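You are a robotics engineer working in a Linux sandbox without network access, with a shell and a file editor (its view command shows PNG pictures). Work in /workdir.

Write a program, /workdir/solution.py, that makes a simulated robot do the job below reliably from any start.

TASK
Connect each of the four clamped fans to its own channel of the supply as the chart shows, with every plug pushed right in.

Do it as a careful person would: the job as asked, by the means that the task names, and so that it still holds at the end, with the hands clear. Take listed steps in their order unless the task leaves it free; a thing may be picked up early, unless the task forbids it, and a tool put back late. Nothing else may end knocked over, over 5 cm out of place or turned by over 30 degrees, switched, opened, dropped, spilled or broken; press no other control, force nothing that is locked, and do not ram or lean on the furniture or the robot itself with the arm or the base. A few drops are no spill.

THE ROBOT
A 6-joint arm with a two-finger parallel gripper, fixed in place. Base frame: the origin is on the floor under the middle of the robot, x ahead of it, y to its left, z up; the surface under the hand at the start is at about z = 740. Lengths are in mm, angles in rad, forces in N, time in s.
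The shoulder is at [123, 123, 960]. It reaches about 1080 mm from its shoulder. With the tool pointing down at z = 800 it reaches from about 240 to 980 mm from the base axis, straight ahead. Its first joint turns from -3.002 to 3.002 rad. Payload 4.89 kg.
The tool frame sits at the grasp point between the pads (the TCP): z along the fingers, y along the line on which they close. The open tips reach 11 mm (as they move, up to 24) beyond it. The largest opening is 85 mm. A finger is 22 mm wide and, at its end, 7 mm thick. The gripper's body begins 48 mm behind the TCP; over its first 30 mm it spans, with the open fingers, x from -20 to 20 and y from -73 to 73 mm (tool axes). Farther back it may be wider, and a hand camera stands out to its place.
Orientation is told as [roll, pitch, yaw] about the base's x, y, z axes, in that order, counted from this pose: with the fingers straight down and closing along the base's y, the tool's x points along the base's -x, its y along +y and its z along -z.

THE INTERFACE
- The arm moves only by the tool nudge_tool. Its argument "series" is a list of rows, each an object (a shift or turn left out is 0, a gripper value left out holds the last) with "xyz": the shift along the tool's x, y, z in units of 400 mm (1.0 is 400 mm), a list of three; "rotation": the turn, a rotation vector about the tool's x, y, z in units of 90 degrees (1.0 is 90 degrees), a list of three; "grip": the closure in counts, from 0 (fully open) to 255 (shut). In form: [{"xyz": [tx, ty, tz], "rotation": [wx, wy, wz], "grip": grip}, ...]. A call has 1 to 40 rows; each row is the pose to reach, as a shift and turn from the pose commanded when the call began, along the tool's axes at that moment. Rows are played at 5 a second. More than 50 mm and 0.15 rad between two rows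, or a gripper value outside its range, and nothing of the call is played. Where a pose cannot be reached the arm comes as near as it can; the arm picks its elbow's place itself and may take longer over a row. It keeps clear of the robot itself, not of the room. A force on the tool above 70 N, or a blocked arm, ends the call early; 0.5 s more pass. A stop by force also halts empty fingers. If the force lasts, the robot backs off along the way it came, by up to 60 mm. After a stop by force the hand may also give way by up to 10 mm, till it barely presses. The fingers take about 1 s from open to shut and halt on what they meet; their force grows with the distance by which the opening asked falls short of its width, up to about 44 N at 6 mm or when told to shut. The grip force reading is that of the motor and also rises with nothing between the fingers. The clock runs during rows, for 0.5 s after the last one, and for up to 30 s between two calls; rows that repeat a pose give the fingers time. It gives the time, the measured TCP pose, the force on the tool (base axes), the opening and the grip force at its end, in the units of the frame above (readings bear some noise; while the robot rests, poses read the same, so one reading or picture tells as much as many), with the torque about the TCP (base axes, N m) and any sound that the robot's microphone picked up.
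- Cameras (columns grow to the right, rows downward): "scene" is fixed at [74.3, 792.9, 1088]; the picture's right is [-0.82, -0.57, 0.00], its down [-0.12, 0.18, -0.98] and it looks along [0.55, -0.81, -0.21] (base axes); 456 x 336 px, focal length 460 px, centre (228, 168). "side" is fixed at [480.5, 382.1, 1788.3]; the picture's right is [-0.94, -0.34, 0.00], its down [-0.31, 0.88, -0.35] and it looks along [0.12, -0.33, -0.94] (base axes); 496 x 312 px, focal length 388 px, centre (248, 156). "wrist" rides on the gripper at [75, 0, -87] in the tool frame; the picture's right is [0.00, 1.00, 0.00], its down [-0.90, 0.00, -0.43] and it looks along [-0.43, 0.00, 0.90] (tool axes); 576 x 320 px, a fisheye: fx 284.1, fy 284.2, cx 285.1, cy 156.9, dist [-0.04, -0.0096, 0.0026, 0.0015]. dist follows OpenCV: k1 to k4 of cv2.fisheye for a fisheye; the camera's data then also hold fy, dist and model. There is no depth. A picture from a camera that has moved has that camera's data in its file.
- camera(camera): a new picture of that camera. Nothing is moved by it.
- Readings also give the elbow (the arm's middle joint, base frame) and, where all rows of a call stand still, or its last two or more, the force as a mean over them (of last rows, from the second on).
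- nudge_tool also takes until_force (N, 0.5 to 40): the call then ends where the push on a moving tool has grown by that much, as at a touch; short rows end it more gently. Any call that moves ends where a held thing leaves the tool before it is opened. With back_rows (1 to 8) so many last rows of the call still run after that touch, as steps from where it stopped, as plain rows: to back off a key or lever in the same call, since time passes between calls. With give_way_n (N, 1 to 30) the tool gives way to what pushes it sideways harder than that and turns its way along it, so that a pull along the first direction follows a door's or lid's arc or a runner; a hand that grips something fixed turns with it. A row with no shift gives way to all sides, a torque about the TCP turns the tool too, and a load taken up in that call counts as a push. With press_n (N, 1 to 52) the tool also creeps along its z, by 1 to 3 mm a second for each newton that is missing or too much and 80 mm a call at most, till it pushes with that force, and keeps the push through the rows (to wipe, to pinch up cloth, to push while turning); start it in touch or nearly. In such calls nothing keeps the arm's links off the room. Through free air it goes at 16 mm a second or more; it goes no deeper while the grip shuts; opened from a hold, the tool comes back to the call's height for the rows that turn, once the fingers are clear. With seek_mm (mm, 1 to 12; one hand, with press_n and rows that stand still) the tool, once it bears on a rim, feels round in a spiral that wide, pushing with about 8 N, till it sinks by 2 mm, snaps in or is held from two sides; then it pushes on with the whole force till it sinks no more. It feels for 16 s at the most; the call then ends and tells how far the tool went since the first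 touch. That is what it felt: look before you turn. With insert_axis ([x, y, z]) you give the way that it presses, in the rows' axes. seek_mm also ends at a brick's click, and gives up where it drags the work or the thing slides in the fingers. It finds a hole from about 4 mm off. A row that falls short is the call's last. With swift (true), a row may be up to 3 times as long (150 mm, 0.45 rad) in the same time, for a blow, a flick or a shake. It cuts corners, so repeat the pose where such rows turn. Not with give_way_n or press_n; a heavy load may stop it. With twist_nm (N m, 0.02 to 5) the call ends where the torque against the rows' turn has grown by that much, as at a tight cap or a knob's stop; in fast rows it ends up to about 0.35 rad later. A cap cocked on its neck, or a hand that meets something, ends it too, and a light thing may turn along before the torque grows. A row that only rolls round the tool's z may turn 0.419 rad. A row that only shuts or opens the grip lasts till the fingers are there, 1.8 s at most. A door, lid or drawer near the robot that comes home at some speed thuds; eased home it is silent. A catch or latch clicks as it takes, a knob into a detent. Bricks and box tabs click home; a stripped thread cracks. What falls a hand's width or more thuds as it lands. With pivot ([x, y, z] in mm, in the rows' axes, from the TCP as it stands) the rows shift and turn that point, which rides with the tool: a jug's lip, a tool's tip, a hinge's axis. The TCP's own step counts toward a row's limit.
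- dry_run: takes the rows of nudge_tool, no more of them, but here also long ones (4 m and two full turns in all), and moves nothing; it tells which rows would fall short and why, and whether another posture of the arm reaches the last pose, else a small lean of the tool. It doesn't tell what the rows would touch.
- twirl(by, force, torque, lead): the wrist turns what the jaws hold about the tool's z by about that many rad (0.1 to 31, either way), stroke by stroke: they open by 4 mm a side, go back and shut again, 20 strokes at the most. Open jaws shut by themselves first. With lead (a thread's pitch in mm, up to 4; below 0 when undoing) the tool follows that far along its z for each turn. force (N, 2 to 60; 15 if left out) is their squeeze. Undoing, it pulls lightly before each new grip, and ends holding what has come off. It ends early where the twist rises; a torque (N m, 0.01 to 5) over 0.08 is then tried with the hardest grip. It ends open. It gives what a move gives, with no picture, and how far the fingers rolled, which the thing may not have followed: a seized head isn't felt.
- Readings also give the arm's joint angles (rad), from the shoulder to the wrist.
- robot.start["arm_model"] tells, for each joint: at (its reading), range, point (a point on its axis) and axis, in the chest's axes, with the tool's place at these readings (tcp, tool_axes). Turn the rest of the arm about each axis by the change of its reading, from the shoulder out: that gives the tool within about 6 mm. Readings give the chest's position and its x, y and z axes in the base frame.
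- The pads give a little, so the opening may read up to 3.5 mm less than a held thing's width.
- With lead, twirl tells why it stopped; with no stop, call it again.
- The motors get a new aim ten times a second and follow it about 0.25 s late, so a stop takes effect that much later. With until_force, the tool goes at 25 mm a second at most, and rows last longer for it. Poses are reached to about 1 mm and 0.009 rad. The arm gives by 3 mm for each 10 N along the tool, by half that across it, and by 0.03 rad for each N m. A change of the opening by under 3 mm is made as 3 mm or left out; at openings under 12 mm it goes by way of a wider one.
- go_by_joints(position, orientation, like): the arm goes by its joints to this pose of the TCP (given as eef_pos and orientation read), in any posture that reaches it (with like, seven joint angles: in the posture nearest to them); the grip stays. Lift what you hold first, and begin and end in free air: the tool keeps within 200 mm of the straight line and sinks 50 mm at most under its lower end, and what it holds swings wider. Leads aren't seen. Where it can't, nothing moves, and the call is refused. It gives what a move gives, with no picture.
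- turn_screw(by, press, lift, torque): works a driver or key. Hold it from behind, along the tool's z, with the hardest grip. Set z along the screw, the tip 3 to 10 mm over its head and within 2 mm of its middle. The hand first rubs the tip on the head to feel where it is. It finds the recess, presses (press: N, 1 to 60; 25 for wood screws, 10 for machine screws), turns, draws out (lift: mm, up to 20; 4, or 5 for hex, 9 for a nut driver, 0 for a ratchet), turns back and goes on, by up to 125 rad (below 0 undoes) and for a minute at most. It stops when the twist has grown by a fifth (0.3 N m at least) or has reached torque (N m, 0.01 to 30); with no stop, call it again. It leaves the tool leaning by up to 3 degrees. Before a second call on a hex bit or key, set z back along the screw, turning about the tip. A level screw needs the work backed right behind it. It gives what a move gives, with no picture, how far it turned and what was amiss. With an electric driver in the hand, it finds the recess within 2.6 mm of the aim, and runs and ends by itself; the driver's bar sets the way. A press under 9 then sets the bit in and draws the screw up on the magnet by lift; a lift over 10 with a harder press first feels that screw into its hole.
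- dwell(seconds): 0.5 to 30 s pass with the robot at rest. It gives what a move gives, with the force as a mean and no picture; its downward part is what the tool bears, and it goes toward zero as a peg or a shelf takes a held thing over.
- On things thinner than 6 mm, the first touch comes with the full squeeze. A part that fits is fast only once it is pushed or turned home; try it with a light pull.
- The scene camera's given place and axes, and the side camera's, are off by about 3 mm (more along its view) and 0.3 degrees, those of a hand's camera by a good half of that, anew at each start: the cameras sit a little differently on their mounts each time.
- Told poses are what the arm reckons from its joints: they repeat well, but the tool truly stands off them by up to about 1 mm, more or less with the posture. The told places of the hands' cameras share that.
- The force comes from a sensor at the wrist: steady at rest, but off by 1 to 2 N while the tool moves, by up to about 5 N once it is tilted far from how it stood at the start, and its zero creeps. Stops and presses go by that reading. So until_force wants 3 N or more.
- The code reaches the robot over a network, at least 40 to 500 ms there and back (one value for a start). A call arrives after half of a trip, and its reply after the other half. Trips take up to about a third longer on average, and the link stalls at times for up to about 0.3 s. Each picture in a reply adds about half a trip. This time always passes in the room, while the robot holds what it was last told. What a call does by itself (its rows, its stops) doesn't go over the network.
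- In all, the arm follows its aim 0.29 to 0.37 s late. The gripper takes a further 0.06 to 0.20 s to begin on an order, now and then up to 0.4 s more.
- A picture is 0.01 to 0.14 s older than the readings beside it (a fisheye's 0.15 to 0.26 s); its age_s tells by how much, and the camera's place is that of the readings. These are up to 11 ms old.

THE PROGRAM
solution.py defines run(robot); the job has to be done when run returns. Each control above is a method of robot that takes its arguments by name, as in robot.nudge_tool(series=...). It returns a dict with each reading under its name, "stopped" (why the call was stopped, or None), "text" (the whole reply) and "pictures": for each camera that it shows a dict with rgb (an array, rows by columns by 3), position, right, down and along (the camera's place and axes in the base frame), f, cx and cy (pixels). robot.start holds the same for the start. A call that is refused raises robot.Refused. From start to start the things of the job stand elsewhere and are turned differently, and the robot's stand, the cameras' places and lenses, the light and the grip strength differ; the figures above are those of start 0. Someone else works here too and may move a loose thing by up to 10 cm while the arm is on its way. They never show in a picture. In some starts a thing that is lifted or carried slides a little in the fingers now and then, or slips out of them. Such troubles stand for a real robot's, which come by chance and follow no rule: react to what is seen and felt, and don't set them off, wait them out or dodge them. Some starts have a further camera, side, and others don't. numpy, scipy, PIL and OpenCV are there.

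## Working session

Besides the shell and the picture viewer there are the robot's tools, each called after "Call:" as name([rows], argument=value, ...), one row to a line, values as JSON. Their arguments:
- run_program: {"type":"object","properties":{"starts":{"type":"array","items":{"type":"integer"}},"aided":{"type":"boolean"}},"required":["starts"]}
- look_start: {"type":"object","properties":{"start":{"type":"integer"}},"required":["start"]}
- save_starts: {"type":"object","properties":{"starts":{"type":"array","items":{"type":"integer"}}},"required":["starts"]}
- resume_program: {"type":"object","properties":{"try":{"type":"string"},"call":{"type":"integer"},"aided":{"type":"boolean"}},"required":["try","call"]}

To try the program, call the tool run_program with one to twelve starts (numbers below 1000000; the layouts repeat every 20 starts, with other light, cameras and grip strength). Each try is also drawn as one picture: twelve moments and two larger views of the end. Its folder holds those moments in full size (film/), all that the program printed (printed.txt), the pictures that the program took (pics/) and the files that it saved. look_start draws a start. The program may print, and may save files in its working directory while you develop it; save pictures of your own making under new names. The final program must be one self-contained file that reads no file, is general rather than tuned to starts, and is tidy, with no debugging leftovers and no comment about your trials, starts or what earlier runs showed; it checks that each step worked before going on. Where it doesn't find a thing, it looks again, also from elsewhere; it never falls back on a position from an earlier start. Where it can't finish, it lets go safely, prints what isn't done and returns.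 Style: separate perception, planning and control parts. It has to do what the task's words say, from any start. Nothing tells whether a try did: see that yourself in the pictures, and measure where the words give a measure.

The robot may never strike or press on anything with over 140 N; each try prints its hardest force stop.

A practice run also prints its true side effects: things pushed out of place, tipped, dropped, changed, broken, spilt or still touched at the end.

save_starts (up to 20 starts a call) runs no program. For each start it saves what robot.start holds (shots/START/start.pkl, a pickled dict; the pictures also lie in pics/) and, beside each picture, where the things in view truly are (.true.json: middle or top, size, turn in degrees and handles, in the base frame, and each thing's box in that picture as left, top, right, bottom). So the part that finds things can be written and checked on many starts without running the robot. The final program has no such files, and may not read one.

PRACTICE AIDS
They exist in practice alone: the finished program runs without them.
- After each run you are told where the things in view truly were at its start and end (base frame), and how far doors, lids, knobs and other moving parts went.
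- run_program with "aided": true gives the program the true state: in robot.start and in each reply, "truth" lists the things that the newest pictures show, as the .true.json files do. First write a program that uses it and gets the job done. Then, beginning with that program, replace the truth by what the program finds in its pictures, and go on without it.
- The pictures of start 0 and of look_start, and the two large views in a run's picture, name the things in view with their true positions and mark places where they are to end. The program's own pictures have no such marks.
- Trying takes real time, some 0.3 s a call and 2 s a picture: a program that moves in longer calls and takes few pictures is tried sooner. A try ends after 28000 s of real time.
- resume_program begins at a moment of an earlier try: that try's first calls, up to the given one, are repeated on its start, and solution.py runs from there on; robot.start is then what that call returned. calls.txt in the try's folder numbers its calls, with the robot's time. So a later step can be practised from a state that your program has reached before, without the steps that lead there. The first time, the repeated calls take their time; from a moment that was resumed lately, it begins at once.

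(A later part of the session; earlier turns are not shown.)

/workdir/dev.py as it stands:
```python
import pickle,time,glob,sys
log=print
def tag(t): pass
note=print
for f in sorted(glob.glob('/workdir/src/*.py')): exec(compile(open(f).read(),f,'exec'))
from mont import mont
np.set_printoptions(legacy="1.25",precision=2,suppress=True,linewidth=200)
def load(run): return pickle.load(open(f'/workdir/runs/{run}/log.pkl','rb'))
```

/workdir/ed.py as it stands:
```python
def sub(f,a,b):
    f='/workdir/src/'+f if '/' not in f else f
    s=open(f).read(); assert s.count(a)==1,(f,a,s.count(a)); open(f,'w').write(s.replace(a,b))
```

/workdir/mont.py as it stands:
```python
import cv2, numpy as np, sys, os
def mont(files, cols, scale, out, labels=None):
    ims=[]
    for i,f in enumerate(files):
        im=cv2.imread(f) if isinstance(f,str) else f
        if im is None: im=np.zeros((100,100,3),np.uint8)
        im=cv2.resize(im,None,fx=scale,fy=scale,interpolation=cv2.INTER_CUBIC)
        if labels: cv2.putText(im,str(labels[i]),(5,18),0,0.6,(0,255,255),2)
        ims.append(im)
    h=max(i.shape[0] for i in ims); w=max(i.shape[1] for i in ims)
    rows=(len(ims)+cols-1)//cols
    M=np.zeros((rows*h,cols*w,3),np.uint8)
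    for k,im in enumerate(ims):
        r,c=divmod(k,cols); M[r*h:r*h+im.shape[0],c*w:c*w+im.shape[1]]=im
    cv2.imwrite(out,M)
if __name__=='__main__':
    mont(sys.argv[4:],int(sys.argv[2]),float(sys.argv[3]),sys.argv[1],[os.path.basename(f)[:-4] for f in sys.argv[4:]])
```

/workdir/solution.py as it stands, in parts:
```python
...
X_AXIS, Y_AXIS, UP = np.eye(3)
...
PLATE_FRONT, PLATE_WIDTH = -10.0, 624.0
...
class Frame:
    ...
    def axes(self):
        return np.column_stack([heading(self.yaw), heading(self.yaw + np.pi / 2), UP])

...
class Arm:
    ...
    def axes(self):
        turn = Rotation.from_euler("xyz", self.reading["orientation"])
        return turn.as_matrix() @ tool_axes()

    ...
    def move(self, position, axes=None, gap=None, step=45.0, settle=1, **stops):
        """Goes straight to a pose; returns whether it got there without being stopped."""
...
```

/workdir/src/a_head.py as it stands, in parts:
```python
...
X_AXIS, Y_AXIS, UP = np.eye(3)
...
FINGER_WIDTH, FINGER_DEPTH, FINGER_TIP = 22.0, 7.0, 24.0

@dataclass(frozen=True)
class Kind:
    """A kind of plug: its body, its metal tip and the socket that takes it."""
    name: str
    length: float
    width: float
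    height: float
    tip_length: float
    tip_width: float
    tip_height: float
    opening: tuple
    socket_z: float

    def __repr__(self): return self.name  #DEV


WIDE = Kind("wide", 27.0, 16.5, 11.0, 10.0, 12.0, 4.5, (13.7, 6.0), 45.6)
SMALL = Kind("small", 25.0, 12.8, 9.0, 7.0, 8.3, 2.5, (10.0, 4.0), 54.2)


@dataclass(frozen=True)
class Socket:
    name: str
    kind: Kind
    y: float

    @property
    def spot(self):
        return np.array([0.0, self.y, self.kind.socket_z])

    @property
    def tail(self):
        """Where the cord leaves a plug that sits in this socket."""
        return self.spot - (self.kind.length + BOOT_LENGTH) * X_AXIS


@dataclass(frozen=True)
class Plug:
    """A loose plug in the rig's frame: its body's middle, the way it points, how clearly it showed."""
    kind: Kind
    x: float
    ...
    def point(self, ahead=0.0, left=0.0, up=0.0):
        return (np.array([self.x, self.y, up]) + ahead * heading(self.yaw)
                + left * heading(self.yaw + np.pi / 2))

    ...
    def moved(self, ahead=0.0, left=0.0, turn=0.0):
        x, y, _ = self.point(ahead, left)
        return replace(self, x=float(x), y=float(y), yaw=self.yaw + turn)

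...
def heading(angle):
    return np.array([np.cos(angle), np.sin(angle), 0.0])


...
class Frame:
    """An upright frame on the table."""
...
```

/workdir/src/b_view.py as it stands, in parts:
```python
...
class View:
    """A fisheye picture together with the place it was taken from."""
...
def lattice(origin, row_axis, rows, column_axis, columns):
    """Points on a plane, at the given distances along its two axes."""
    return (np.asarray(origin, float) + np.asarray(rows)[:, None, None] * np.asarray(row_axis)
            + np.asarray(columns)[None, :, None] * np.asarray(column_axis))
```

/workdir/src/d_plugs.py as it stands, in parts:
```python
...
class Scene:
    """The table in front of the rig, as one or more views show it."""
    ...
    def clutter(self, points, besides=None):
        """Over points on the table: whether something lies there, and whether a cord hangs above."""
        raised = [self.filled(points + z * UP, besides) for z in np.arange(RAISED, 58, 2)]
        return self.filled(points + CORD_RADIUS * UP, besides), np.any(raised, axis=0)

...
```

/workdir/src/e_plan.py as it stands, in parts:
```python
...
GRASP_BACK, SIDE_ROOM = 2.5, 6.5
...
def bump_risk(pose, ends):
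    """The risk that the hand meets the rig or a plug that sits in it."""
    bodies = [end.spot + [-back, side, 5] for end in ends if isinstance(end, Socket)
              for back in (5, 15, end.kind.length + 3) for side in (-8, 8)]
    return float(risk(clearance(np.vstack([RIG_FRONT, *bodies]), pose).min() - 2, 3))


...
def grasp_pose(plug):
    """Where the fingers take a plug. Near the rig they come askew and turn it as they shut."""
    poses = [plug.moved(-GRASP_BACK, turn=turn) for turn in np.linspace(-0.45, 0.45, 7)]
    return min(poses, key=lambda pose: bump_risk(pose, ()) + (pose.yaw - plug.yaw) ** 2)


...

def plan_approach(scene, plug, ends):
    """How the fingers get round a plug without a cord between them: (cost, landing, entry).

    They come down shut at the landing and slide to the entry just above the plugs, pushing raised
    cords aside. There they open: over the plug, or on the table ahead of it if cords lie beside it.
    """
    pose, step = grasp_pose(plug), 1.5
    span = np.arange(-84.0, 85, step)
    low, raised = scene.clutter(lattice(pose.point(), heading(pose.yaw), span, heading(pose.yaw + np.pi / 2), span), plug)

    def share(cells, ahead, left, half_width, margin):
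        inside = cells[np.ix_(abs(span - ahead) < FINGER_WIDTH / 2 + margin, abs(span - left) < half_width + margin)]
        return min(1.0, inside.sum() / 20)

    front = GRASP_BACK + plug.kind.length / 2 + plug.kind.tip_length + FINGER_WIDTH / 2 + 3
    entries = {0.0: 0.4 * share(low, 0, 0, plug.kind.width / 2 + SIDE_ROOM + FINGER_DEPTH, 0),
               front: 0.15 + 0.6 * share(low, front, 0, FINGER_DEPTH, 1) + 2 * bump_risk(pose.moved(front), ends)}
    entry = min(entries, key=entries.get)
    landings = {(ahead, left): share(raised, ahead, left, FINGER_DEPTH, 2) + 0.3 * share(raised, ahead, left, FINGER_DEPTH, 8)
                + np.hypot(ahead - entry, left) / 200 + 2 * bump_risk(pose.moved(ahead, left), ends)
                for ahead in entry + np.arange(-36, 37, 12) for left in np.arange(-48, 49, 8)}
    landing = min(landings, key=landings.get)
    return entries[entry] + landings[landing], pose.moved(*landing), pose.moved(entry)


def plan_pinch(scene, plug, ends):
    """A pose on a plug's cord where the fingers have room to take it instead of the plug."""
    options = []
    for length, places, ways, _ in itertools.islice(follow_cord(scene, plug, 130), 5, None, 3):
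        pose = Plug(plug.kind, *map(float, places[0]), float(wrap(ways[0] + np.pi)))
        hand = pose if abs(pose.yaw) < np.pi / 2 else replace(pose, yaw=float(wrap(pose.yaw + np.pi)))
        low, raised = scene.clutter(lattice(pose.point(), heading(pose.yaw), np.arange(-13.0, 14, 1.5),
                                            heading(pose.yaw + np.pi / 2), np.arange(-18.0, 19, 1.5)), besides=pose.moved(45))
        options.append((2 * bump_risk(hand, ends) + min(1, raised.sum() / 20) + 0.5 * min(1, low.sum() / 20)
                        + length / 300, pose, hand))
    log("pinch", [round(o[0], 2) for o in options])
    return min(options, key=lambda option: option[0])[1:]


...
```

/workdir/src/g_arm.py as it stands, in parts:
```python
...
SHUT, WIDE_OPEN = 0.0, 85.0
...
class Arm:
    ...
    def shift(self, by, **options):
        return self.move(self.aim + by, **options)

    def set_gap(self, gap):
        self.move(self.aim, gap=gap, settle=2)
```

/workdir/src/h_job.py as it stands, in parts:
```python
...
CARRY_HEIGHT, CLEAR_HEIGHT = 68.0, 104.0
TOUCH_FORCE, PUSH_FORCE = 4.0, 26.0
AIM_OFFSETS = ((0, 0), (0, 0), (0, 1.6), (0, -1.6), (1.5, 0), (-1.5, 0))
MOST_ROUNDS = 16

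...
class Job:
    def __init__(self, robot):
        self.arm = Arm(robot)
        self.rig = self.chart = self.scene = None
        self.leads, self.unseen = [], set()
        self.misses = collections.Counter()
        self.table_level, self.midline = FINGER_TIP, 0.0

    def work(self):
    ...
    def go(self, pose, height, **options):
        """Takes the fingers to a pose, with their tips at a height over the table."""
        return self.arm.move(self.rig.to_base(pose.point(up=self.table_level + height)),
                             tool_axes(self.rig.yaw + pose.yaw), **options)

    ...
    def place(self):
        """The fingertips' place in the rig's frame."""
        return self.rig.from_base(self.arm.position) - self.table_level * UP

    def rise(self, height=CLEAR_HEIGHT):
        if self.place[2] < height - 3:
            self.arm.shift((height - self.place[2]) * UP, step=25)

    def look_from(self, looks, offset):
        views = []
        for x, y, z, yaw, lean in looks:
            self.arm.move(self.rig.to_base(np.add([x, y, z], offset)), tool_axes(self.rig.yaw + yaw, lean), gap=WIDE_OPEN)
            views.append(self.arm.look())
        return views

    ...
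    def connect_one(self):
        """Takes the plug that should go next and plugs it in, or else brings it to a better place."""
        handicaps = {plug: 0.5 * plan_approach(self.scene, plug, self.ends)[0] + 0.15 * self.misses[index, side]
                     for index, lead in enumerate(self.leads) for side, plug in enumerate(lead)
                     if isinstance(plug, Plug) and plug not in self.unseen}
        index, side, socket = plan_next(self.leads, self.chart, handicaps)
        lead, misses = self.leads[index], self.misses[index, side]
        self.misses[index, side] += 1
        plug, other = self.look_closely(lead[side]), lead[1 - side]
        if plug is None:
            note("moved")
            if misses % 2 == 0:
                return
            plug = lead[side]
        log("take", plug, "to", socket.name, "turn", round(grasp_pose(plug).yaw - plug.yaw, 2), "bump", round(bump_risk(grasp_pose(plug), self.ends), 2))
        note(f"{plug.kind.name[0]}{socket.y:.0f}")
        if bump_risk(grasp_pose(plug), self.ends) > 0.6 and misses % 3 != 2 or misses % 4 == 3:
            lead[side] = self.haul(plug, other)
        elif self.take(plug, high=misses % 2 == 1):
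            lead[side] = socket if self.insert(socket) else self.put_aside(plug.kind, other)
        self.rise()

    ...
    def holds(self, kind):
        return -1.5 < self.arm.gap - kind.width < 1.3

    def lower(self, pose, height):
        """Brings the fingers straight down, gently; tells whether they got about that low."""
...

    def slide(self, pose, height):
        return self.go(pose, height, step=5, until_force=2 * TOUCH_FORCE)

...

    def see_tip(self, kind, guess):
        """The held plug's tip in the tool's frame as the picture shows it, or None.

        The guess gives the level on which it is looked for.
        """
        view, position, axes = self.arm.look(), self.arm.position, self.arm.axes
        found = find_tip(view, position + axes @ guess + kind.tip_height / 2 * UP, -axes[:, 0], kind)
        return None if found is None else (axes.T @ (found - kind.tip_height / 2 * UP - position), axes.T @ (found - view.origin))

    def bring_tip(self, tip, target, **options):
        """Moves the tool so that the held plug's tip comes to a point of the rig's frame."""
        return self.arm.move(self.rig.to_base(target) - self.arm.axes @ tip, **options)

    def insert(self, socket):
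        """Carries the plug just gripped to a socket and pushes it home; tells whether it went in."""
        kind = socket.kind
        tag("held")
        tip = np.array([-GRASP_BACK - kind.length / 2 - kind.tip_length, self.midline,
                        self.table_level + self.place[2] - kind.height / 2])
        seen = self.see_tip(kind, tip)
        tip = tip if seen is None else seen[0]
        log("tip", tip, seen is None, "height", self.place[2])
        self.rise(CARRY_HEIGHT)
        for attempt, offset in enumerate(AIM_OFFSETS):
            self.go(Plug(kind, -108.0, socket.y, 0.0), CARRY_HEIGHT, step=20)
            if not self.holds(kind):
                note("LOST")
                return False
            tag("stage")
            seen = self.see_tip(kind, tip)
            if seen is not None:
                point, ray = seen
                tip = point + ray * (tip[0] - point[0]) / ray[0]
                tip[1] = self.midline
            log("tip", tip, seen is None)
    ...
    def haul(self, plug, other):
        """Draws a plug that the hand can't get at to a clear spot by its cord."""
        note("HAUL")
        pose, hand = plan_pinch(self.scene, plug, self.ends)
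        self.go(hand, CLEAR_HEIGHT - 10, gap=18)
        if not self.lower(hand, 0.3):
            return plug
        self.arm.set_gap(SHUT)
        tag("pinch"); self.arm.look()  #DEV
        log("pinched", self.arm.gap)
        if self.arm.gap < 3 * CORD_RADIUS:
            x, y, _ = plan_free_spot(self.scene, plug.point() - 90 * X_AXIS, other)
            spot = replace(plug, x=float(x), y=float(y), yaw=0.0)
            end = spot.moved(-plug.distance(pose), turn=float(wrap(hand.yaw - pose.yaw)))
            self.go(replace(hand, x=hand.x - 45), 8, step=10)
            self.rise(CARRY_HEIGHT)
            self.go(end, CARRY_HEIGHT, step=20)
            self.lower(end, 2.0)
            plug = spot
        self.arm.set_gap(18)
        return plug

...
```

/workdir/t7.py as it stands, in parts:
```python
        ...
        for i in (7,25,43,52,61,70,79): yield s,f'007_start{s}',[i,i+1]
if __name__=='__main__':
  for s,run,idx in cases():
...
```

```bash
cd /workdir && grep -h pairs runs/01[0-5]*/trace.txt | sed 's/.*\] \[/[/' | tr '\n' ' '; python - <<'EOF'
from ed import sub
s=open('src/e_plan.py').read()
a=s.index('def plan_approach'); b=s.index('def plan_pinch')
s=s[:a]+'''@dataclass(frozen=True)
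class Approach:
    """How the fingers get round a plug without a cord between them.

    They come down shut at the landing and slide to the entry just above the plugs, pushing raised
    cords aside. There they open: over the plug, or on the table ahead of it if cords lie beside it.
    A cord across the plug is pushed forward, and the plug drawn back from under it by the retreat.
    """
    cost: float
    landing: Plug
    entry: Plug
    retreat: float


def crossing_cord(cells, span):
    """Where a cord crosses a plug's axis and its slant (ahead per left), or None."""
    cords = span[np.argwhere(cells)]
    near = cords[(abs(cords[:, 0] - 8) < 42) & (abs(abs(cords[:, 1]) - 17) < 8)]
    sides = near[near[:, 1] > 0], near[near[:, 1] < 0]
    if min(map(len, sides)) < 8:
        return None
    left, right = (np.median(side, axis=0) for side in sides)
    slant = (left[0] - right[0]) / (left[1] - right[1])
    return left[0] - slant * left[1], slant


def plan_approach(scene, plug, ends):
    pose, span = grasp_pose(plug), np.arange(-84.0, 85, 1.5)
    low, raised = scene.clutter(lattice(pose.point(), heading(pose.yaw), span, heading(pose.yaw + np.pi / 2), span), plug)
    crossing, slant = crossing_cord(low | raised, span) or (-np.inf, 0.0)
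    covered = crossing > -FINGER_WIDTH / 2 - 3

    def share(cells, ahead, left, half_width, margin):
        inside = cells[np.ix_(abs(span - ahead) < FINGER_WIDTH / 2 + margin, abs(span - left) < half_width + margin)]
        return min(1.0, inside.sum() / 20)

    def landing_cost(ahead, left):
        wrong_side = (ahead > crossing + slant * left - 10) == covered
        return (share(raised, ahead, left, FINGER_DEPTH, 2) + 0.3 * share(raised, ahead, left, FINGER_DEPTH, 8)
                + wrong_side + np.hypot(ahead - entry, left) / 200 + 2 * bump_risk(pose.moved(ahead, left), ends))

    front = GRASP_BACK + plug.kind.length / 2 + plug.kind.tip_length + FINGER_WIDTH / 2 + 3
    entries = {0.0: 0.4 * share(low, 0, 0, plug.kind.width / 2 + SIDE_ROOM + FINGER_DEPTH, 0),
               front: 0.15 + covered + 0.6 * share(low, front, 0, FINGER_DEPTH, 1) + 2 * bump_risk(pose.moved(front), ends)}
    entry = min(entries, key=entries.get)
    landing = min(itertools.product(entry + np.arange(-48, 37, 12), np.arange(-48, 49, 8)), key=lambda spot: landing_cost(*spot))
    return Approach(entries[entry] + landing_cost(*landing) + 0.2 * covered, pose.moved(*landing), pose.moved(entry),
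                    max(0.0, front + 2 - crossing) if covered else 0.0)


'''+s[b:]
open('src/e_plan.py','w').write(s)
sub('h_job.py','plan_approach(self.scene, plug, self.ends)[0]','plan_approach(self.scene, plug, self.ends).cost')
s=open('src/h_job.py').read()
a=s.index('    def slide(self'); b=s.index('    def see_tip')
s=s[:a]+'''    def slide(self, pose, height, step=4):
        """Moves the fingers along gently; tells whether nothing held them back."""
        return self.go(pose, height, step=step, until_force=SNAG_FORCE)

    def take(self, plug, high):
        """Grips a plug by its sides. high: with the fingertips above cords that lie beside it."""
        pose, opening = grasp_pose(plug), plug.kind.width + 2 * SIDE_ROOM
        over, height = plug.kind.height + 2, 4.0 if high else 1.0
        approach = plan_approach(self.scene, plug, self.ends)
        landing, entry = approach.landing, approach.entry  #DEV
        if landing != pose or approach.retreat: note(f"land{(landing.point() - pose.point()) @ heading(pose.yaw):.0f},{(landing.point() - pose.point()) @ heading(pose.yaw + np.pi / 2):.0f}{'F' * (entry != pose)}R{approach.retreat:.0f}:{approach.cost:.2f}")  #DEV
        self.go(approach.landing, CLEAR_HEIGHT - 10)
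        self.lower(approach.landing, over)
        if self.place[2] > WIDE.width + 5 or approach.landing != approach.entry and not self.slide(approach.entry, self.place[2]):
            note("BLOCKED")
            return False
        if approach.entry == pose:
            self.arm.set_gap(opening)
            self.lower(pose, height)
        else:
            self.lower(approach.entry, height)
            self.arm.set_gap(opening)
            self.slide(pose, self.place[2])
        if self.place[2] > plug.kind.height - 3.5 or np.linalg.norm((self.place - pose.point())[:2]) > 5:
            note("ONTOP")
            return False
        self.arm.set_gap(SHUT)
        if not self.holds(plug.kind):
            note(f"GAP{self.arm.gap:.1f}")
            on_its_side = abs(self.arm.gap - plug.kind.height) < 1.3
            self.arm.set_gap(opening)
            if on_its_side:
                self.tip_over(plug)
            return False
        if approach.retreat:
            self.slide(pose.moved(-approach.retreat), self.place[2] + 1.5, step=2)
        return True

    def tip_over(self, plug):
        """Lays a plug that stands on its narrow side flat, by brushing over it."""
        self.brush = -self.brush
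        start, end = (grasp_pose(plug).moved(left=side * self.brush) for side in (22, -16))
        self.rise(CARRY_HEIGHT)
        self.go(start, CARRY_HEIGHT, gap=SHUT)
        if self.lower(start, plug.kind.height + 1.5):
            self.slide(end, self.place[2])

'''+s[b:]
open('src/h_job.py','w').write(s)
sub('h_job.py','TOUCH_FORCE, PUSH_FORCE = 4.0, 26.0','TOUCH_FORCE, SNAG_FORCE, PUSH_FORCE = 4.0, 4.5, 26.0')
sub('h_job.py','self.table_level, self.midline = FINGER_TIP, 0.0','self.table_level, self.midline = FINGER_TIP, 0.0\n        self.brush = 1')
sub('h_job.py','''        self.rise(CARRY_HEIGHT)
        for attempt, offset in enumerate(AIM_OFFSETS):
            self.go(Plug(kind, -108.0, socket.y, 0.0), CARRY_HEIGHT, step=20)
            if not self.holds(kind):
''','''        for offset in AIM_OFFSETS:
            if not self.carry(Plug(kind, -108.0, socket.y, 0.0)) or not self.holds(kind):
''')
sub('h_job.py','''    def look_from(self''','''    def carry(self, pose):
        """Lifts what is held over the cords and takes it to a pose; tells whether it came freely."""
        lift = CARRY_HEIGHT - self.place[2]
        return (lift < 30 or self.arm.shift(lift * UP, step=10, until_force=SNAG_FORCE)) \\
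            and self.slide(pose, CARRY_HEIGHT, step=10)

    def look_from(self''')
sub('h_job.py','''            self.rise(CARRY_HEIGHT)
            self.go(spot, CARRY_HEIGHT, step=20)
            self.lower(spot, 2.0)
''','''            self.carry(spot)
            self.lower(spot, 2.0)
''')
sub('h_job.py','''            self.go(replace(hand, x=hand.x - 45), 8, step=10)
            self.rise(CARRY_HEIGHT)
            self.go(end, CARRY_HEIGHT, step=20)
            self.lower(end, 2.0)
            plug = spot
''','''            if self.slide(replace(hand, x=hand.x - 45), 8) and self.carry(end):
                self.lower(end, 2.0)
                plug = spot
''')
EOF
cat > t13.py <<'EOF'
exec(open('dev.py').read())
import re
from PIL import Image
def scene_at(run,k):
    L=load(run); s=int(run.split('start')[1]); T=open(f'runs/{run}/trace.txt').read()
    sup=eval(re.findall(r'supply (Frame\(.*?\))',T)[-1]); v=np.array([float(x) for x in re.findall(r'rig \d+ \[(.*?)\]',T)[-1].split()])
    rig=Frame(sup.x+v[0],sup.y+v[1],sup.yaw+v[2]/1000); mount=v[3:]*[1,1,1,.001,.001,.001]
    idx=[i for i in range(k) if L[i]['name']=='survey'][-4:]+[k]
    m=re.search(rf'pic {k} hover\n\s+take (Plug\(.*?\)) to',T)
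    plug=eval(m.group(1),dict(Plug=Plug,wide=WIDE,small=SMALL)) if m else None
    return Scene([View(L[i]['pic'],mount) for i in idx],rig),plug
if __name__=='__main__':
  ims=[]
  for run in sorted(glob.glob('runs/01[0-5]*')):
    run=run[5:]; L=load(run)
    for k,l in enumerate(L[:75]):
        if l['name']!='hover': continue
        sc,plug=scene_at(run,k)
        if plug is None: continue
        A=plan_approach(sc,plug,[]); pose=grasp_pose(plug)
        if A.retreat or A.cost>0.1:
            span=np.arange(-84.0, 85, 1.5)
            low, raised = sc.clutter(lattice(pose.point(), heading(pose.yaw), span, heading(pose.yaw + np.pi / 2), span), plug)
            im=np.uint8(np.dstack([raised,low,low*0])*255); im=cv2.resize(im,None,fx=2,fy=2,interpolation=cv2.INTER_NEAREST)
            def px(p,a=0,l=0): d=p.point(a,l)-pose.point(); return int((d@heading(pose.yaw+np.pi/2)+84)/.75),int((d@heading(pose.yaw)+84)/.75)
            cv2.rectangle(im,px(pose,-11,-8),px(pose,26,8),(90,90,255)); cv2.rectangle(im,px(A.landing,-11,-7),px(A.landing,11,7),(255,255,255))
            cv2.putText(im,f'{run[9:]}/{k} R{A.retreat:.0f} {A.cost:.2f}',(2,14),0,0.5,(255,255,0)); im[0]=im[:,0]=128; ims.append(im)
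  while len(ims)%6: ims.append(ims[0]*0)
  Image.fromarray(np.vstack([np.hstack(ims[i:i+6]) for i in range(0,len(ims),6)])).save('v/a.png')
EOF
time python t13.py
```

```text
[ 39.55 146.6 ] [36.88 93.5 ] [ 40.71 146.84] [ 41.64 147.77] [ 38.34 143.38] [38.98 60.89] [41.26 47.82] [37.54 97.29] [36.44 62.38] [40.91 72.43] [ 38.09 146.17] [40.52 76.09] [ 37.76 145.49] [47.74 58.4 ] [ 42.11 144.2 ] [ 37.16 146.22] [ 39.34 146.92] [43.41 51.59] [ 39.33 146.1 ] [39.66 56.98] 
real	1m43.149s
user	1m37.467s
sys	0m3.220s
```

View /workdir/v/a.png

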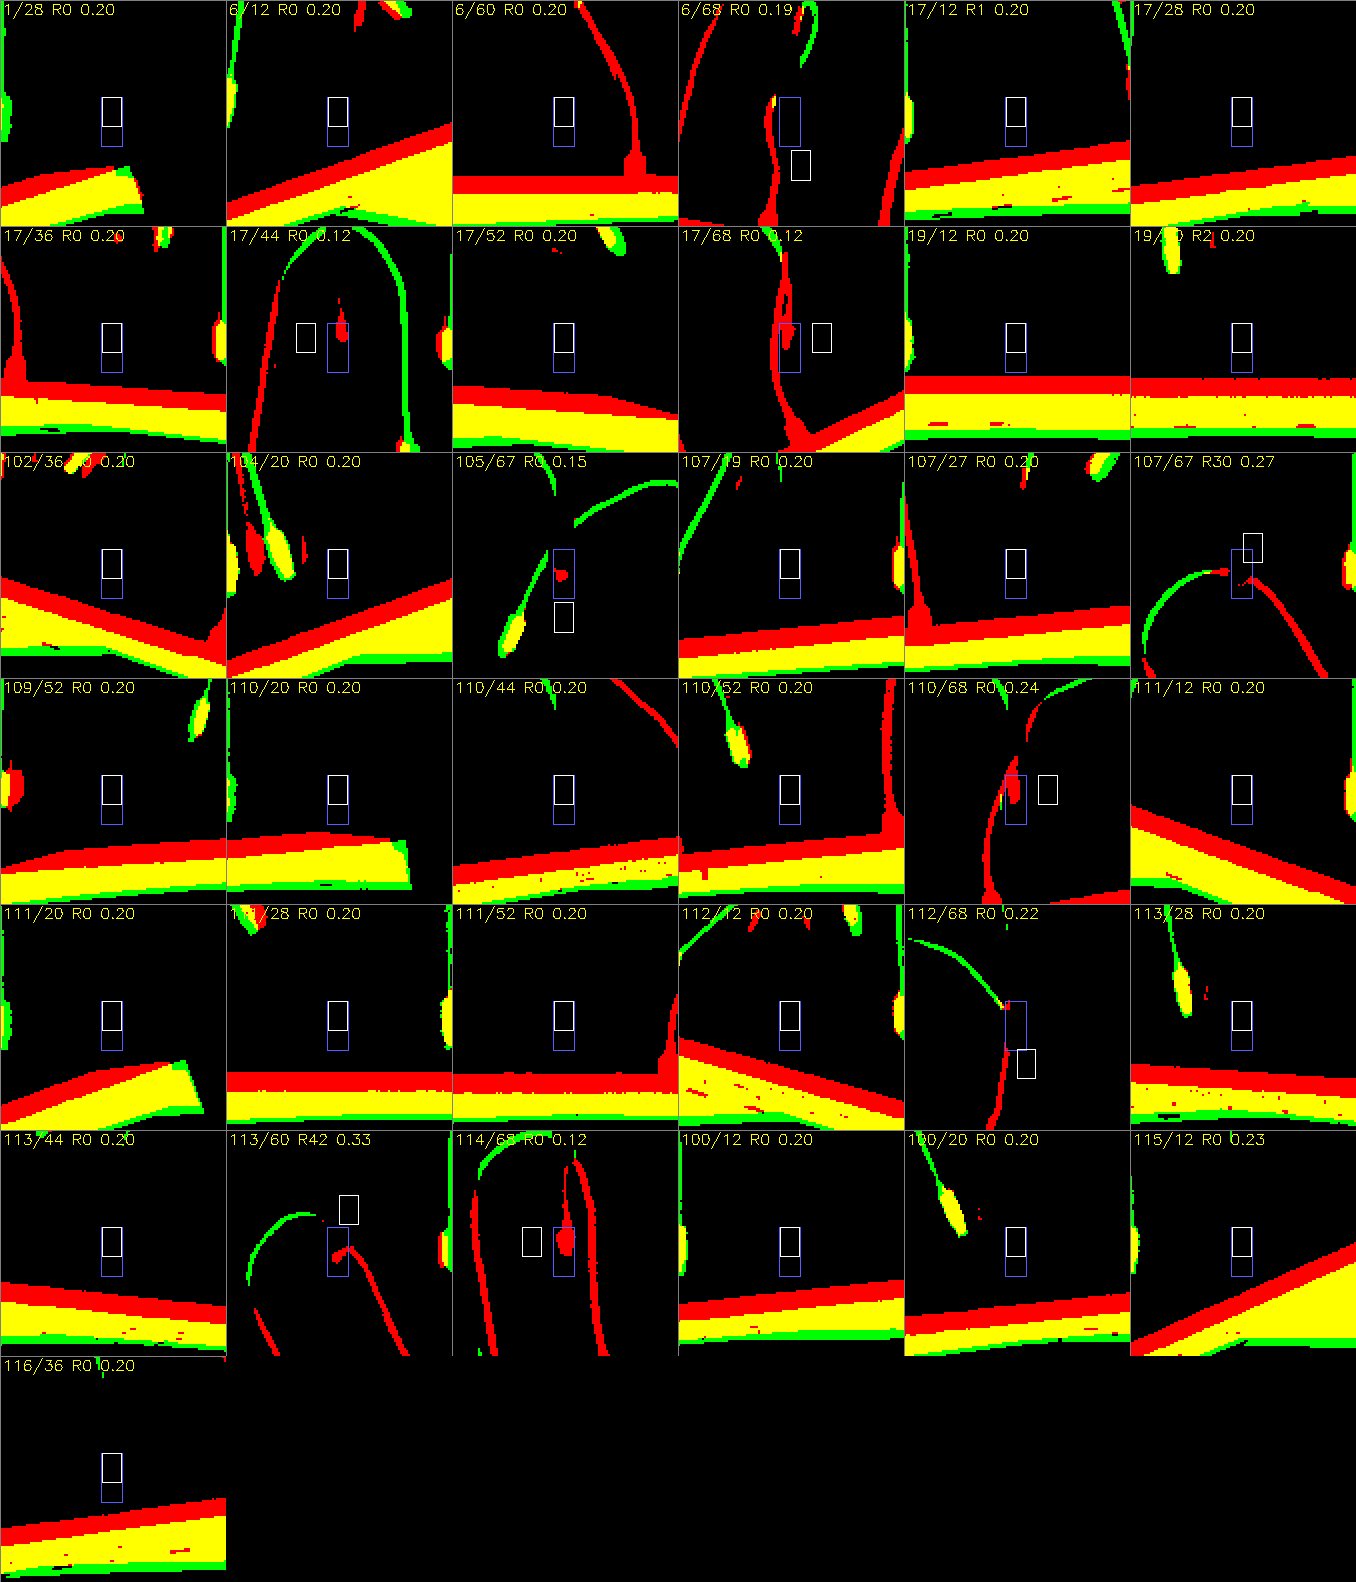

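```bash
cd /workdir && python - <<'EOF'
from ed import sub
sub('e_plan.py','''    low, raised = scene.clutter(lattice(pose.point(), heading(pose.yaw), span, heading(pose.yaw + np.pi / 2), span), plug)
''','''    points = lattice(pose.point(), heading(pose.yaw), span, heading(pose.yaw + np.pi / 2), span)
    low, raised = (cells & (points[..., 0] < PLATE_FRONT - 16) for cells in scene.clutter(points, besides=plug))
''')
sub('h_job.py','MOST_ROUNDS = 16','MOST_ROUNDS = 20')
EOF
cat > stress.py <<'EOF'

# ---- stress wrapper ----
_rng=[None]; _drops=[0]
_run2=run
def run(robot):
    _rng[0]=np.random.default_rng(int(np.asarray(robot.start['pictures']['wrist']['rgb']).sum())); _run2(robot)
if NOISE:
    _hind=hindrance
    def hindrance(plug,lead): return NOISE*bump_risk(grasp_pose(plug),lead)
    _plan=plan_next
    def plan_next(leads,chart,h): return _plan(leads,chart,{p:0.3*v+0.5*_rng[0].random() for p,v in h.items()})
if DROP:
    def _drop(job,what):
        _drops[0]+=1; note('DROP'+what); job.arm.move(job.arm.aim,gap=26,settle=1); job.arm.set_gap(SHUT)
    _carry=Job.carry
    def carry(self,pose):
        if _TAG[0]=='held' and _drops[0]<3 and _rng[0].random()<DROP:
            f=_rng[0].random()*1.3-0.3
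            if f<0: self.arm.shift((CARRY_HEIGHT*(1+2*f))*UP,step=10)
            else:
                x,y,_=self.place; yaw=np.arctan2(-self.arm.axes[1,0],-self.arm.axes[0,0])
                _carry(self,Plug(pose.kind,x+f*(pose.x-x),y+f*(pose.y-y),yaw*(1-f)))
            _drop(self,f'{f:.1f}'); _TAG[0]='x'; return False
        return _carry(self,pose)
    Job.carry=carry
    _push=Job.push_in
    def push_in(self,socket,tip,offset):
        if _drops[0]<3 and _rng[0].random()<DROP*0.6:
            d=_rng[0].choice([4,15,30]); self.bring_tip(tip,socket.spot-d*X_AXIS,step=15); _drop(self,f'pre{d}'); return None
        return _push(self,socket,tip,offset)
    Job.push_in=push_in
EOF
cat > build.sh <<'EOF'
cd /workdir
if [ -z "$1" ]; then cat src/*.py dev_tail.py > solution.py; else (cat src/*.py dev_tail.py; echo "NOISE,DROP=$1,$2"; cat stress.py) > solution.py; fi
python -m py_compile solution.py
EOF
sh build.sh 1.5 0
```

```text
(no output)
```

Call:
run_program(starts=[113,121], aided=true)

```text
start 113: the program ran to its end; ended at 605 s after 318 calls; force stops 0; side effects: none; picture: runs/018_start113/film.png
truly, at the start (base frame, mm): charging lead middle [605.0, 332.0, 742.0]; wide plug middle [676.0, 229.0, 745.0], turned -126.0 degrees; small plug middle [725.0, 297.0, 744.0], turned -126.0 degrees; charging lead middle [667.0, 103.0, 742.0]; wide plug middle [789.0, 73.0, 745.0], turned -84.0 degrees; small plug middle [780.0, 157.0, 744.0], turned -84.0 degrees; charging lead middle [665.0, -45.0, 742.0]; wide plug middle [767.0, 27.0, 745.0], turned -74.0 degrees; small plug middle [790.0, -54.0, 744.0], turned -74.0 degrees; charging lead middle [573.0, -72.0, 743.0]; wide plug middle [694.0, -103.0, 746.0], turned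 -124.0 degrees; small plug middle [647.0, -173.0, 744.0], turned -123.0 degrees
truly, at the end (base frame, mm): charging lead middle [723.0, 188.0, 769.0]; wide plug middle [825.0, 68.0, 786.0], turned -90.0 degrees; small plug middle [825.0, 305.0, 794.0], turned -90.0 degrees; charging lead middle [715.0, 160.0, 763.0]; wide plug middle [825.0, 140.0, 786.0], turned -90.0 degrees; small plug middle [825.0, 220.0, 794.0], turned -90.0 degrees; charging lead middle [727.0, -10.0, 761.0]; wide plug middle [825.0, 104.0, 786.0], turned -90.0 degrees; small plug middle [825.0, -120.0, 794.0], turned -90.0 degrees; charging lead middle [719.0, -105.0, 765.0]; wide plug middle [825.0, -4.0, 786.0], turned -90.0 degrees; small plug middle [825.0, -205.0, 794.0], turned -90.0 degrees; channel chart middle [1121.0, 68.0, 873.0], turned -90.0 degrees
All four fans are connected as the chart shows.
real 605 cpu 97
s255 ok5.7 s-170 ok6.0 w-54 land-0,-8R0:0.04 ok8.0 w90 ok7.9 s-255 ok6.9 w54 ok7.6 s170 ok6.7 w18 ok8.4

start 121: the program ran to its end; ended at 728 s after 316 calls; force stops 0; side effects: none; picture: runs/018_start121/film.png
truly, at the start (base frame, mm): charging lead middle [526.0, 260.0, 742.0]; wide plug middle [624.0, 183.0, 745.0], turned -109.0 degrees; small plug middle [650.0, 262.0, 744.0], turned -109.0 degrees; charging lead middle [474.0, 94.0, 742.0]; wide plug middle [561.0, 5.0, 745.0], turned -116.0 degrees; small plug middle [598.0, 80.0, 744.0], turned -116.0 degrees; charging lead middle [503.0, -151.0, 742.0]; wide plug middle [601.0, -73.0, 745.0], turned -71.0 degrees; small plug middle [628.0, -153.0, 744.0], turned -71.0 degrees; charging lead middle [446.0, -290.0, 742.0]; wide plug middle [551.0, -222.0, 745.0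], turned -77.0 degrees; small plug middle [569.0, -304.0, 744.0], turned -77.0 degrees
truly, at the end (base frame, mm): charging lead middle [574.0, 91.0, 769.0]; wide plug middle [675.0, -32.0, 786.0], turned -90.0 degrees; small plug middle [675.0, 205.0, 794.0], turned -90.0 degrees; charging lead middle [562.0, 88.0, 764.0]; wide plug middle [675.0, 40.0, 786.0], turned -90.0 degrees; small plug middle [675.0, 120.0, 794.0], turned -90.0 degrees; charging lead middle [573.0, -111.0, 764.0]; wide plug middle [675.0, 4.0, 786.0], turned -90.0 degrees; small plug middle [675.0, -220.0, 794.0], turned -90.0 degrees; charging lead middle [569.0, -204.0, 765.0]; wide plug middle [675.0, -104.0, 786.0], turned -90.0 degrees; small plug middle [675.0, -305.0, 794.0], turned -90.0 degrees; channel chart middle [971.0, -50.0, 873.0], turned -90.0 degrees
All four fans are connected as the chart shows.
real 655 cpu 93
w-54 ok8.4 s-170 ok5.8 s-255 ok6.4 s170 ok7.1 w54 ok7.8 s255 ok6.5 w90 ok8.5 w18 ok8.2
```

Call:
run_program(starts=[107,124], aided=true)

```text
start 107: the program ran to its end; ended at 675 s after 322 calls; force stops 0; side effects: none; picture: runs/019_start107/film.png
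truly, at the start (base frame, mm): charging lead middle [596.0, 280.0, 742.0]; wide plug middle [663.0, 174.0, 745.0], turned -128.0 degrees; small plug middle [714.0, 241.0, 744.0], turned -128.0 degrees; charging lead middle [671.0, 136.0, 744.0]; wide plug middle [781.0, 82.0, 745.0], turned -95.0 degrees; small plug middle [789.0, 166.0, 744.0], turned -95.0 degrees; charging lead middle [660.0, 15.0, 742.0]; wide plug middle [782.0, -11.0, 745.0], turned -122.0 degrees; small plug middle [737.0, -82.0, 744.0], turned -122.0 degrees; charging lead middle [614.0, -189.0, 742.0]; wide plug middle [731.0, -145.0, 745.0], turned -89.0 degrees; small plug middle [732.0, -229.0, 744.0], turned -89.0 degrees
truly, at the end (base frame, mm): charging lead middle [715.0, 142.0, 761.0]; wide plug middle [825.0, 90.0, 786.0], turned -90.0 degrees; small plug middle [825.0, 170.0, 794.0], turned -90.0 degrees; charging lead middle [724.0, 138.0, 767.0]; wide plug middle [825.0, 18.0, 785.0], turned -90.0 degrees; small plug middle [825.0, 255.0, 794.0], turned -90.0 degrees; charging lead middle [722.0, -60.0, 765.0]; wide plug middle [825.0, 54.0, 786.0], turned -90.0 degrees; small plug middle [825.0, -170.0, 794.0], turned -90.0 degrees; charging lead middle [719.0, -161.0, 764.0]; wide plug middle [825.0, -54.0, 786.0], turned -90.0 degrees; small plug middle [825.0, -255.0, 794.0], turned -90.0 degrees; channel chart middle [1121.0, 0.0, 873.0], turned -90.0 degrees
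All four fans are connected as the chart shows.
real 553 cpu 92
s-255 ok7.2 w90 land40,0FR0:0.15 ok8.5 s255 ok6.7 s170 land0,-24R0:0.12 ok7.5 w-54 ok9.3 w18 land-0,-16R0:0.08 ok9.0 s-170 land-24,24R46:0.38 ok7.8 w54 land-12,0R0:0.06 ok9.0

start 124: the program ran to its end; ended at 634 s after 326 calls; force stops 0; side effects: none; picture: runs/019_start124/film.png
truly, at the start (base frame, mm): charging lead middle [456.0, 167.0, 742.0]; wide plug middle [555.0, 91.0, 745.0], turned -107.0 degrees; small plug middle [580.0, 171.0, 744.0], turned -107.0 degrees; charging lead middle [564.0, 9.0, 743.0]; wide plug middle [658.0, -73.0, 745.0], turned -107.0 degrees; small plug middle [689.0, 5.0, 744.0], turned -110.0 degrees; charging lead middle [543.0, -75.0, 742.0]; wide plug middle [661.0, -33.0, 745.0], turned -90.0 degrees; small plug middle [660.0, -117.0, 744.0], turned -90.0 degrees; charging lead middle [562.0, -227.0, 742.0]; wide plug middle [687.0, -231.0, 745.0], turned -112.0 degrees; small plug middle [656.0, -309.0, 744.0], turned -112.0 degrees
truly, at the end (base frame, mm): charging lead middle [624.0, 138.0, 767.0]; wide plug middle [725.0, 18.0, 786.0], turned -90.0 degrees; small plug middle [725.0, 255.0, 794.0], turned -90.0 degrees; charging lead middle [613.0, 146.0, 765.0]; wide plug middle [725.0, 90.0, 786.0], turned -90.0 degrees; small plug middle [725.0, 170.0, 794.0], turned -90.0 degrees; charging lead middle [623.0, -57.0, 763.0]; wide plug middle [725.0, 54.0, 786.0], turned -90.0 degrees; small plug middle [725.0, -170.0, 794.0], turned -90.0 degrees; charging lead middle [620.0, -161.0, 765.0]; wide plug middle [725.0, -54.0, 786.0], turned -90.0 degrees; small plug middle [725.0, -255.0, 794.0], turned -90.0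 degrees; channel chart middle [1021.0, 0.0, 873.0], turned -90.0 degrees
All four fans are connected as the chart shows.
real 548 cpu 91
s170 ok6.8 w-54 ok8.7 w90 land-48,48R56:0.54 ok10.2 s-255 MISS1.7 ok8.3 w54 ok9.1 s-170 ok6.8 s255 land36,-0FR0:0.15 ok6.6 w18 ok8.5
```

Call:
run_program(starts=[132,135], aided=true)

```text
start 132: the program ran to its end; ended at 1381 s after 689 calls; force stops 0; side effects: none; picture: runs/020_start132/film.png
truly, at the start (base frame, mm): charging lead middle [526.0, 17.0, 744.0]; wide plug middle [648.0, 32.0, 746.0], turned -61.0 degrees; small plug middle [612.0, 109.0, 744.0], turned -63.0 degrees; charging lead middle [617.0, 15.0, 745.0]; wide plug middle [742.0, 13.0, 745.0], turned -73.0 degrees; small plug middle [714.0, 93.0, 744.0], turned -71.0 degrees; charging lead middle [609.0, -62.0, 745.0]; wide plug middle [731.0, -88.0, 745.0], turned -120.0 degrees; small plug middle [686.0, -158.0, 744.0], turned -123.0 degrees; charging lead middle [506.0, -232.0, 742.0]; wide plug middle [592.0, -141.0, 745.0], turned -63.0 degrees; small plug middle [630.0, -216.0, 744.0], turned -63.0 degrees
truly, at the end (base frame, mm): charging lead middle [651.0, 79.0, 770.0]; wide plug middle [565.0, 74.0, 748.0], turned 129.0 degrees; small plug middle [775.0, 203.0, 794.0], turned 96.0 degrees; charging lead middle [674.0, 48.0, 760.0]; wide plug middle [775.0, 40.0, 786.0], turned -90.0 degrees; small plug middle [775.0, 120.0, 794.0], turned -90.0 degrees; charging lead middle [684.0, -78.0, 767.0]; wide plug middle [775.0, 4.0, 786.0], turned -90.0 degrees; small plug middle [775.0, -220.0, 794.0], turned -91.0 degrees; charging lead middle [669.0, -205.0, 765.0]; wide plug middle [775.0, -104.0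, 786.0], turned -90.0 degrees; small plug middle [775.0, -305.0, 794.0], turned -90.0 degrees; channel chart middle [1071.0, -50.0, 873.0], turned -90.0 degrees
Not done: too many attempts. Not connected: fan 1 from the left.
real 1740 cpu 170
s-170 ok6.5 s-255 ok6.5 s170 ok6.8 w90 land-12,0R0:0.06 ok8.4 w54 ok8.2 w-54 land0,0R8:0.20 ok10.1 w18 land-36,24R55:0.66 MISS7.8 MISS5.8 MISS1.6 MISS6.1 MISS1.2 MISS-0.0 s255 MISS0.9 ok6.6 w18 MISS2.4 MISS2.5 MISS2.6 MISS-2.4 MISS4.5 MISS0.3 w18 ONTOP w18 HAUL w18 land0,8R0:0.04 MISS-4.8 MISS1.3 MISS0.2 MISS-0.7 MISS0.8 MISS-1.5 w18 land12,8R0:0.09 ONTOP w18 land40,0FR0:0.15 MISS3.4 MISS3.3 MISS3.3 MISS-1.7 MISS5.0 MISS0.0 w18 HAUL s255 land-0,8R0:0.04 ok7.1 w18 land-0,8R10:0.24 ONTOP w18 land0,8R13:0.24 ONTOP w18 land-0,8R0:0.06 ONTOP w18 HAUL

start 135: the program ran to its end; ended at 637 s after 333 calls; force stops 0; side effects: none; picture: runs/020_start135/film.png
truly, at the start (base frame, mm): charging lead middle [485.0, 299.0, 742.0]; wide plug middle [586.0, 226.0, 745.0], turned -106.0 degrees; small plug middle [609.0, 306.0, 744.0], turned -106.0 degrees; charging lead middle [565.0, 158.0, 742.0]; wide plug middle [660.0, 88.0, 745.0], turned -115.0 degrees; small plug middle [694.0, 164.0, 744.0], turned -115.0 degrees; charging lead middle [476.0, -21.0, 743.0]; wide plug middle [578.0, 26.0, 745.0], turned -97.0 degrees; small plug middle [607.0, -60.0, 744.0], turned -88.0 degrees; charging lead middle [451.0, -40.0, 741.0]; wide plug middle [575.0, -22.0, 745.0], turned -101.0 degrees; small plug middle [558.0, -104.0, 744.0], turned -102.0 degrees
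truly, at the end (base frame, mm): charging lead middle [625.0, 193.0, 767.0]; wide plug middle [725.0, 68.0, 786.0], turned -90.0 degrees; small plug middle [725.0, 305.0, 794.0], turned -90.0 degrees; charging lead middle [618.0, 158.0, 763.0]; wide plug middle [725.0, 140.0, 786.0], turned -90.0 degrees; small plug middle [725.0, 220.0, 794.0], turned -90.0 degrees; charging lead middle [626.0, 10.0, 767.0]; wide plug middle [725.0, 104.0, 786.0], turned -90.0 degrees; small plug middle [725.0, -120.0, 795.0], turned -90.0 degrees; charging lead middle [619.0, -103.0, 764.0]; wide plug middle [725.0, -4.0, 786.0], turned -90.0 degrees; small plug middle [725.0, -205.0, 794.0], turned -90.0 degrees; channel chart middle [1021.0, 50.0, 873.0], turned -90.0 degrees
All four fans are connected as the chart shows.
real 607 cpu 87
w18 ok8.1 s255 ok6.0 w-54 land0,8R0:0.06 ok8.2 s-255 ok7.4 w54 ok7.8 s170 ok6.2 w90 land0,-32R36:0.36 ok9.2 s-170 ok6.1
```

Call:
run_program(starts=[138,126], aided=true)

```text
start 138: the program ran to its end; ended at 610 s after 317 calls; force stops 0; side effects: none; picture: runs/021_start138/film.png
truly, at the start (base frame, mm): charging lead middle [565.0, 170.0, 743.0]; wide plug middle [687.0, 155.0, 746.0], turned -77.0 degrees; small plug middle [673.0, 236.0, 745.0], turned -77.0 degrees; charging lead middle [654.0, 175.0, 743.0]; wide plug middle [746.0, 91.0, 745.0], turned -111.0 degrees; small plug middle [778.0, 169.0, 744.0], turned -113.0 degrees; charging lead middle [630.0, -123.0, 742.0]; wide plug middle [724.0, -44.0, 745.0], turned -71.0 degrees; small plug middle [755.0, -122.0, 744.0], turned -72.0 degrees; charging lead middle [587.0, -171.0, 744.0]; wide plug middle [711.0, -177.0, 746.0], turned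 -113.0 degrees; small plug middle [679.0, -256.0, 744.0], turned -112.0 degrees
truly, at the end (base frame, mm): charging lead middle [724.0, 136.0, 766.0]; wide plug middle [825.0, 18.0, 786.0], turned -90.0 degrees; small plug middle [825.0, 255.0, 794.0], turned -90.0 degrees; charging lead middle [714.0, 127.0, 763.0]; wide plug middle [825.0, 90.0, 786.0], turned -90.0 degrees; small plug middle [825.0, 170.0, 794.0], turned -90.0 degrees; charging lead middle [723.0, -61.0, 765.0]; wide plug middle [825.0, 54.0, 786.0], turned -90.0 degrees; small plug middle [825.0, -170.0, 794.0], turned -90.0 degrees; charging lead middle [719.0, -154.0, 765.0]; wide plug middle [825.0, -54.0, 786.0], turned -90.0 degrees; small plug middle [825.0, -255.0, 794.0], turned -90.0 degrees; channel chart middle [1121.0, 0.0, 873.0], turned -90.0 degrees
All four fans are connected as the chart shows.
real 649 cpu 87
w18 ok7.7 w-54 ok6.7 w90 ok7.6 s-170 ok5.7 s255 land36,-0FR0:0.15 ok6.0 s170 ok5.7 s-255 ok5.4 w54 ok7.5

start 126: the program ran to its end; ended at 678 s after 322 calls; force stops 0; side effects: none; picture: runs/021_start126/film.png
truly, at the start (base frame, mm): charging lead middle [447.0, 109.0, 743.0]; wide plug middle [572.0, 111.0, 746.0], turned -69.0 degrees; small plug middle [541.0, 190.0, 744.0], turned -69.0 degrees; charging lead middle [520.0, 65.0, 742.0]; wide plug middle [604.0, -27.0, 745.0], turned -118.0 degrees; small plug middle [643.0, 47.0, 744.0], turned -118.0 degrees; charging lead middle [513.0, -119.0, 742.0]; wide plug middle [629.0, -74.0, 745.0], turned -88.0 degrees; small plug middle [631.0, -158.0, 744.0], turned -88.0 degrees; charging lead middle [511.0, -305.0, 742.0]; wide plug middle [584.0, -205.0, 745.0],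 turned -56.0 degrees; small plug middle [631.0, -274.0, 744.0], turned -56.0 degrees
truly, at the end (base frame, mm): charging lead middle [576.0, 78.0, 767.0]; wide plug middle [675.0, -32.0, 786.0], turned -90.0 degrees; small plug middle [675.0, 205.0, 794.0], turned -90.0 degrees; charging lead middle [571.0, 96.0, 758.0]; wide plug middle [675.0, 40.0, 786.0], turned -90.0 degrees; small plug middle [675.0, 120.0, 794.0], turned -90.0 degrees; charging lead middle [573.0, -114.0, 765.0]; wide plug middle [675.0, 4.0, 786.0], turned -90.0 degrees; small plug middle [675.0, -220.0, 794.0], turned -90.0 degrees; charging lead middle [569.0, -204.0, 765.0]; wide plug middle [675.0, -104.0, 786.0], turned -90.0 degrees; small plug middle [675.0, -305.0, 794.0], turned -90.0 degrees; channel chart middle [971.0, -50.0, 873.0], turned -90.0 degrees
All four fans are connected as the chart shows.
real 743 cpu 86
s170 ok7.4 w18 land-0,8R0:0.14 ok8.7 w54 ok7.9 s-170 ok6.7 w-54 land-24,-0R30:0.32 ok10.6 s255 ok6.6 w90 land-36,32R51:0.44 ok10.1 s-255 ok6.9
```

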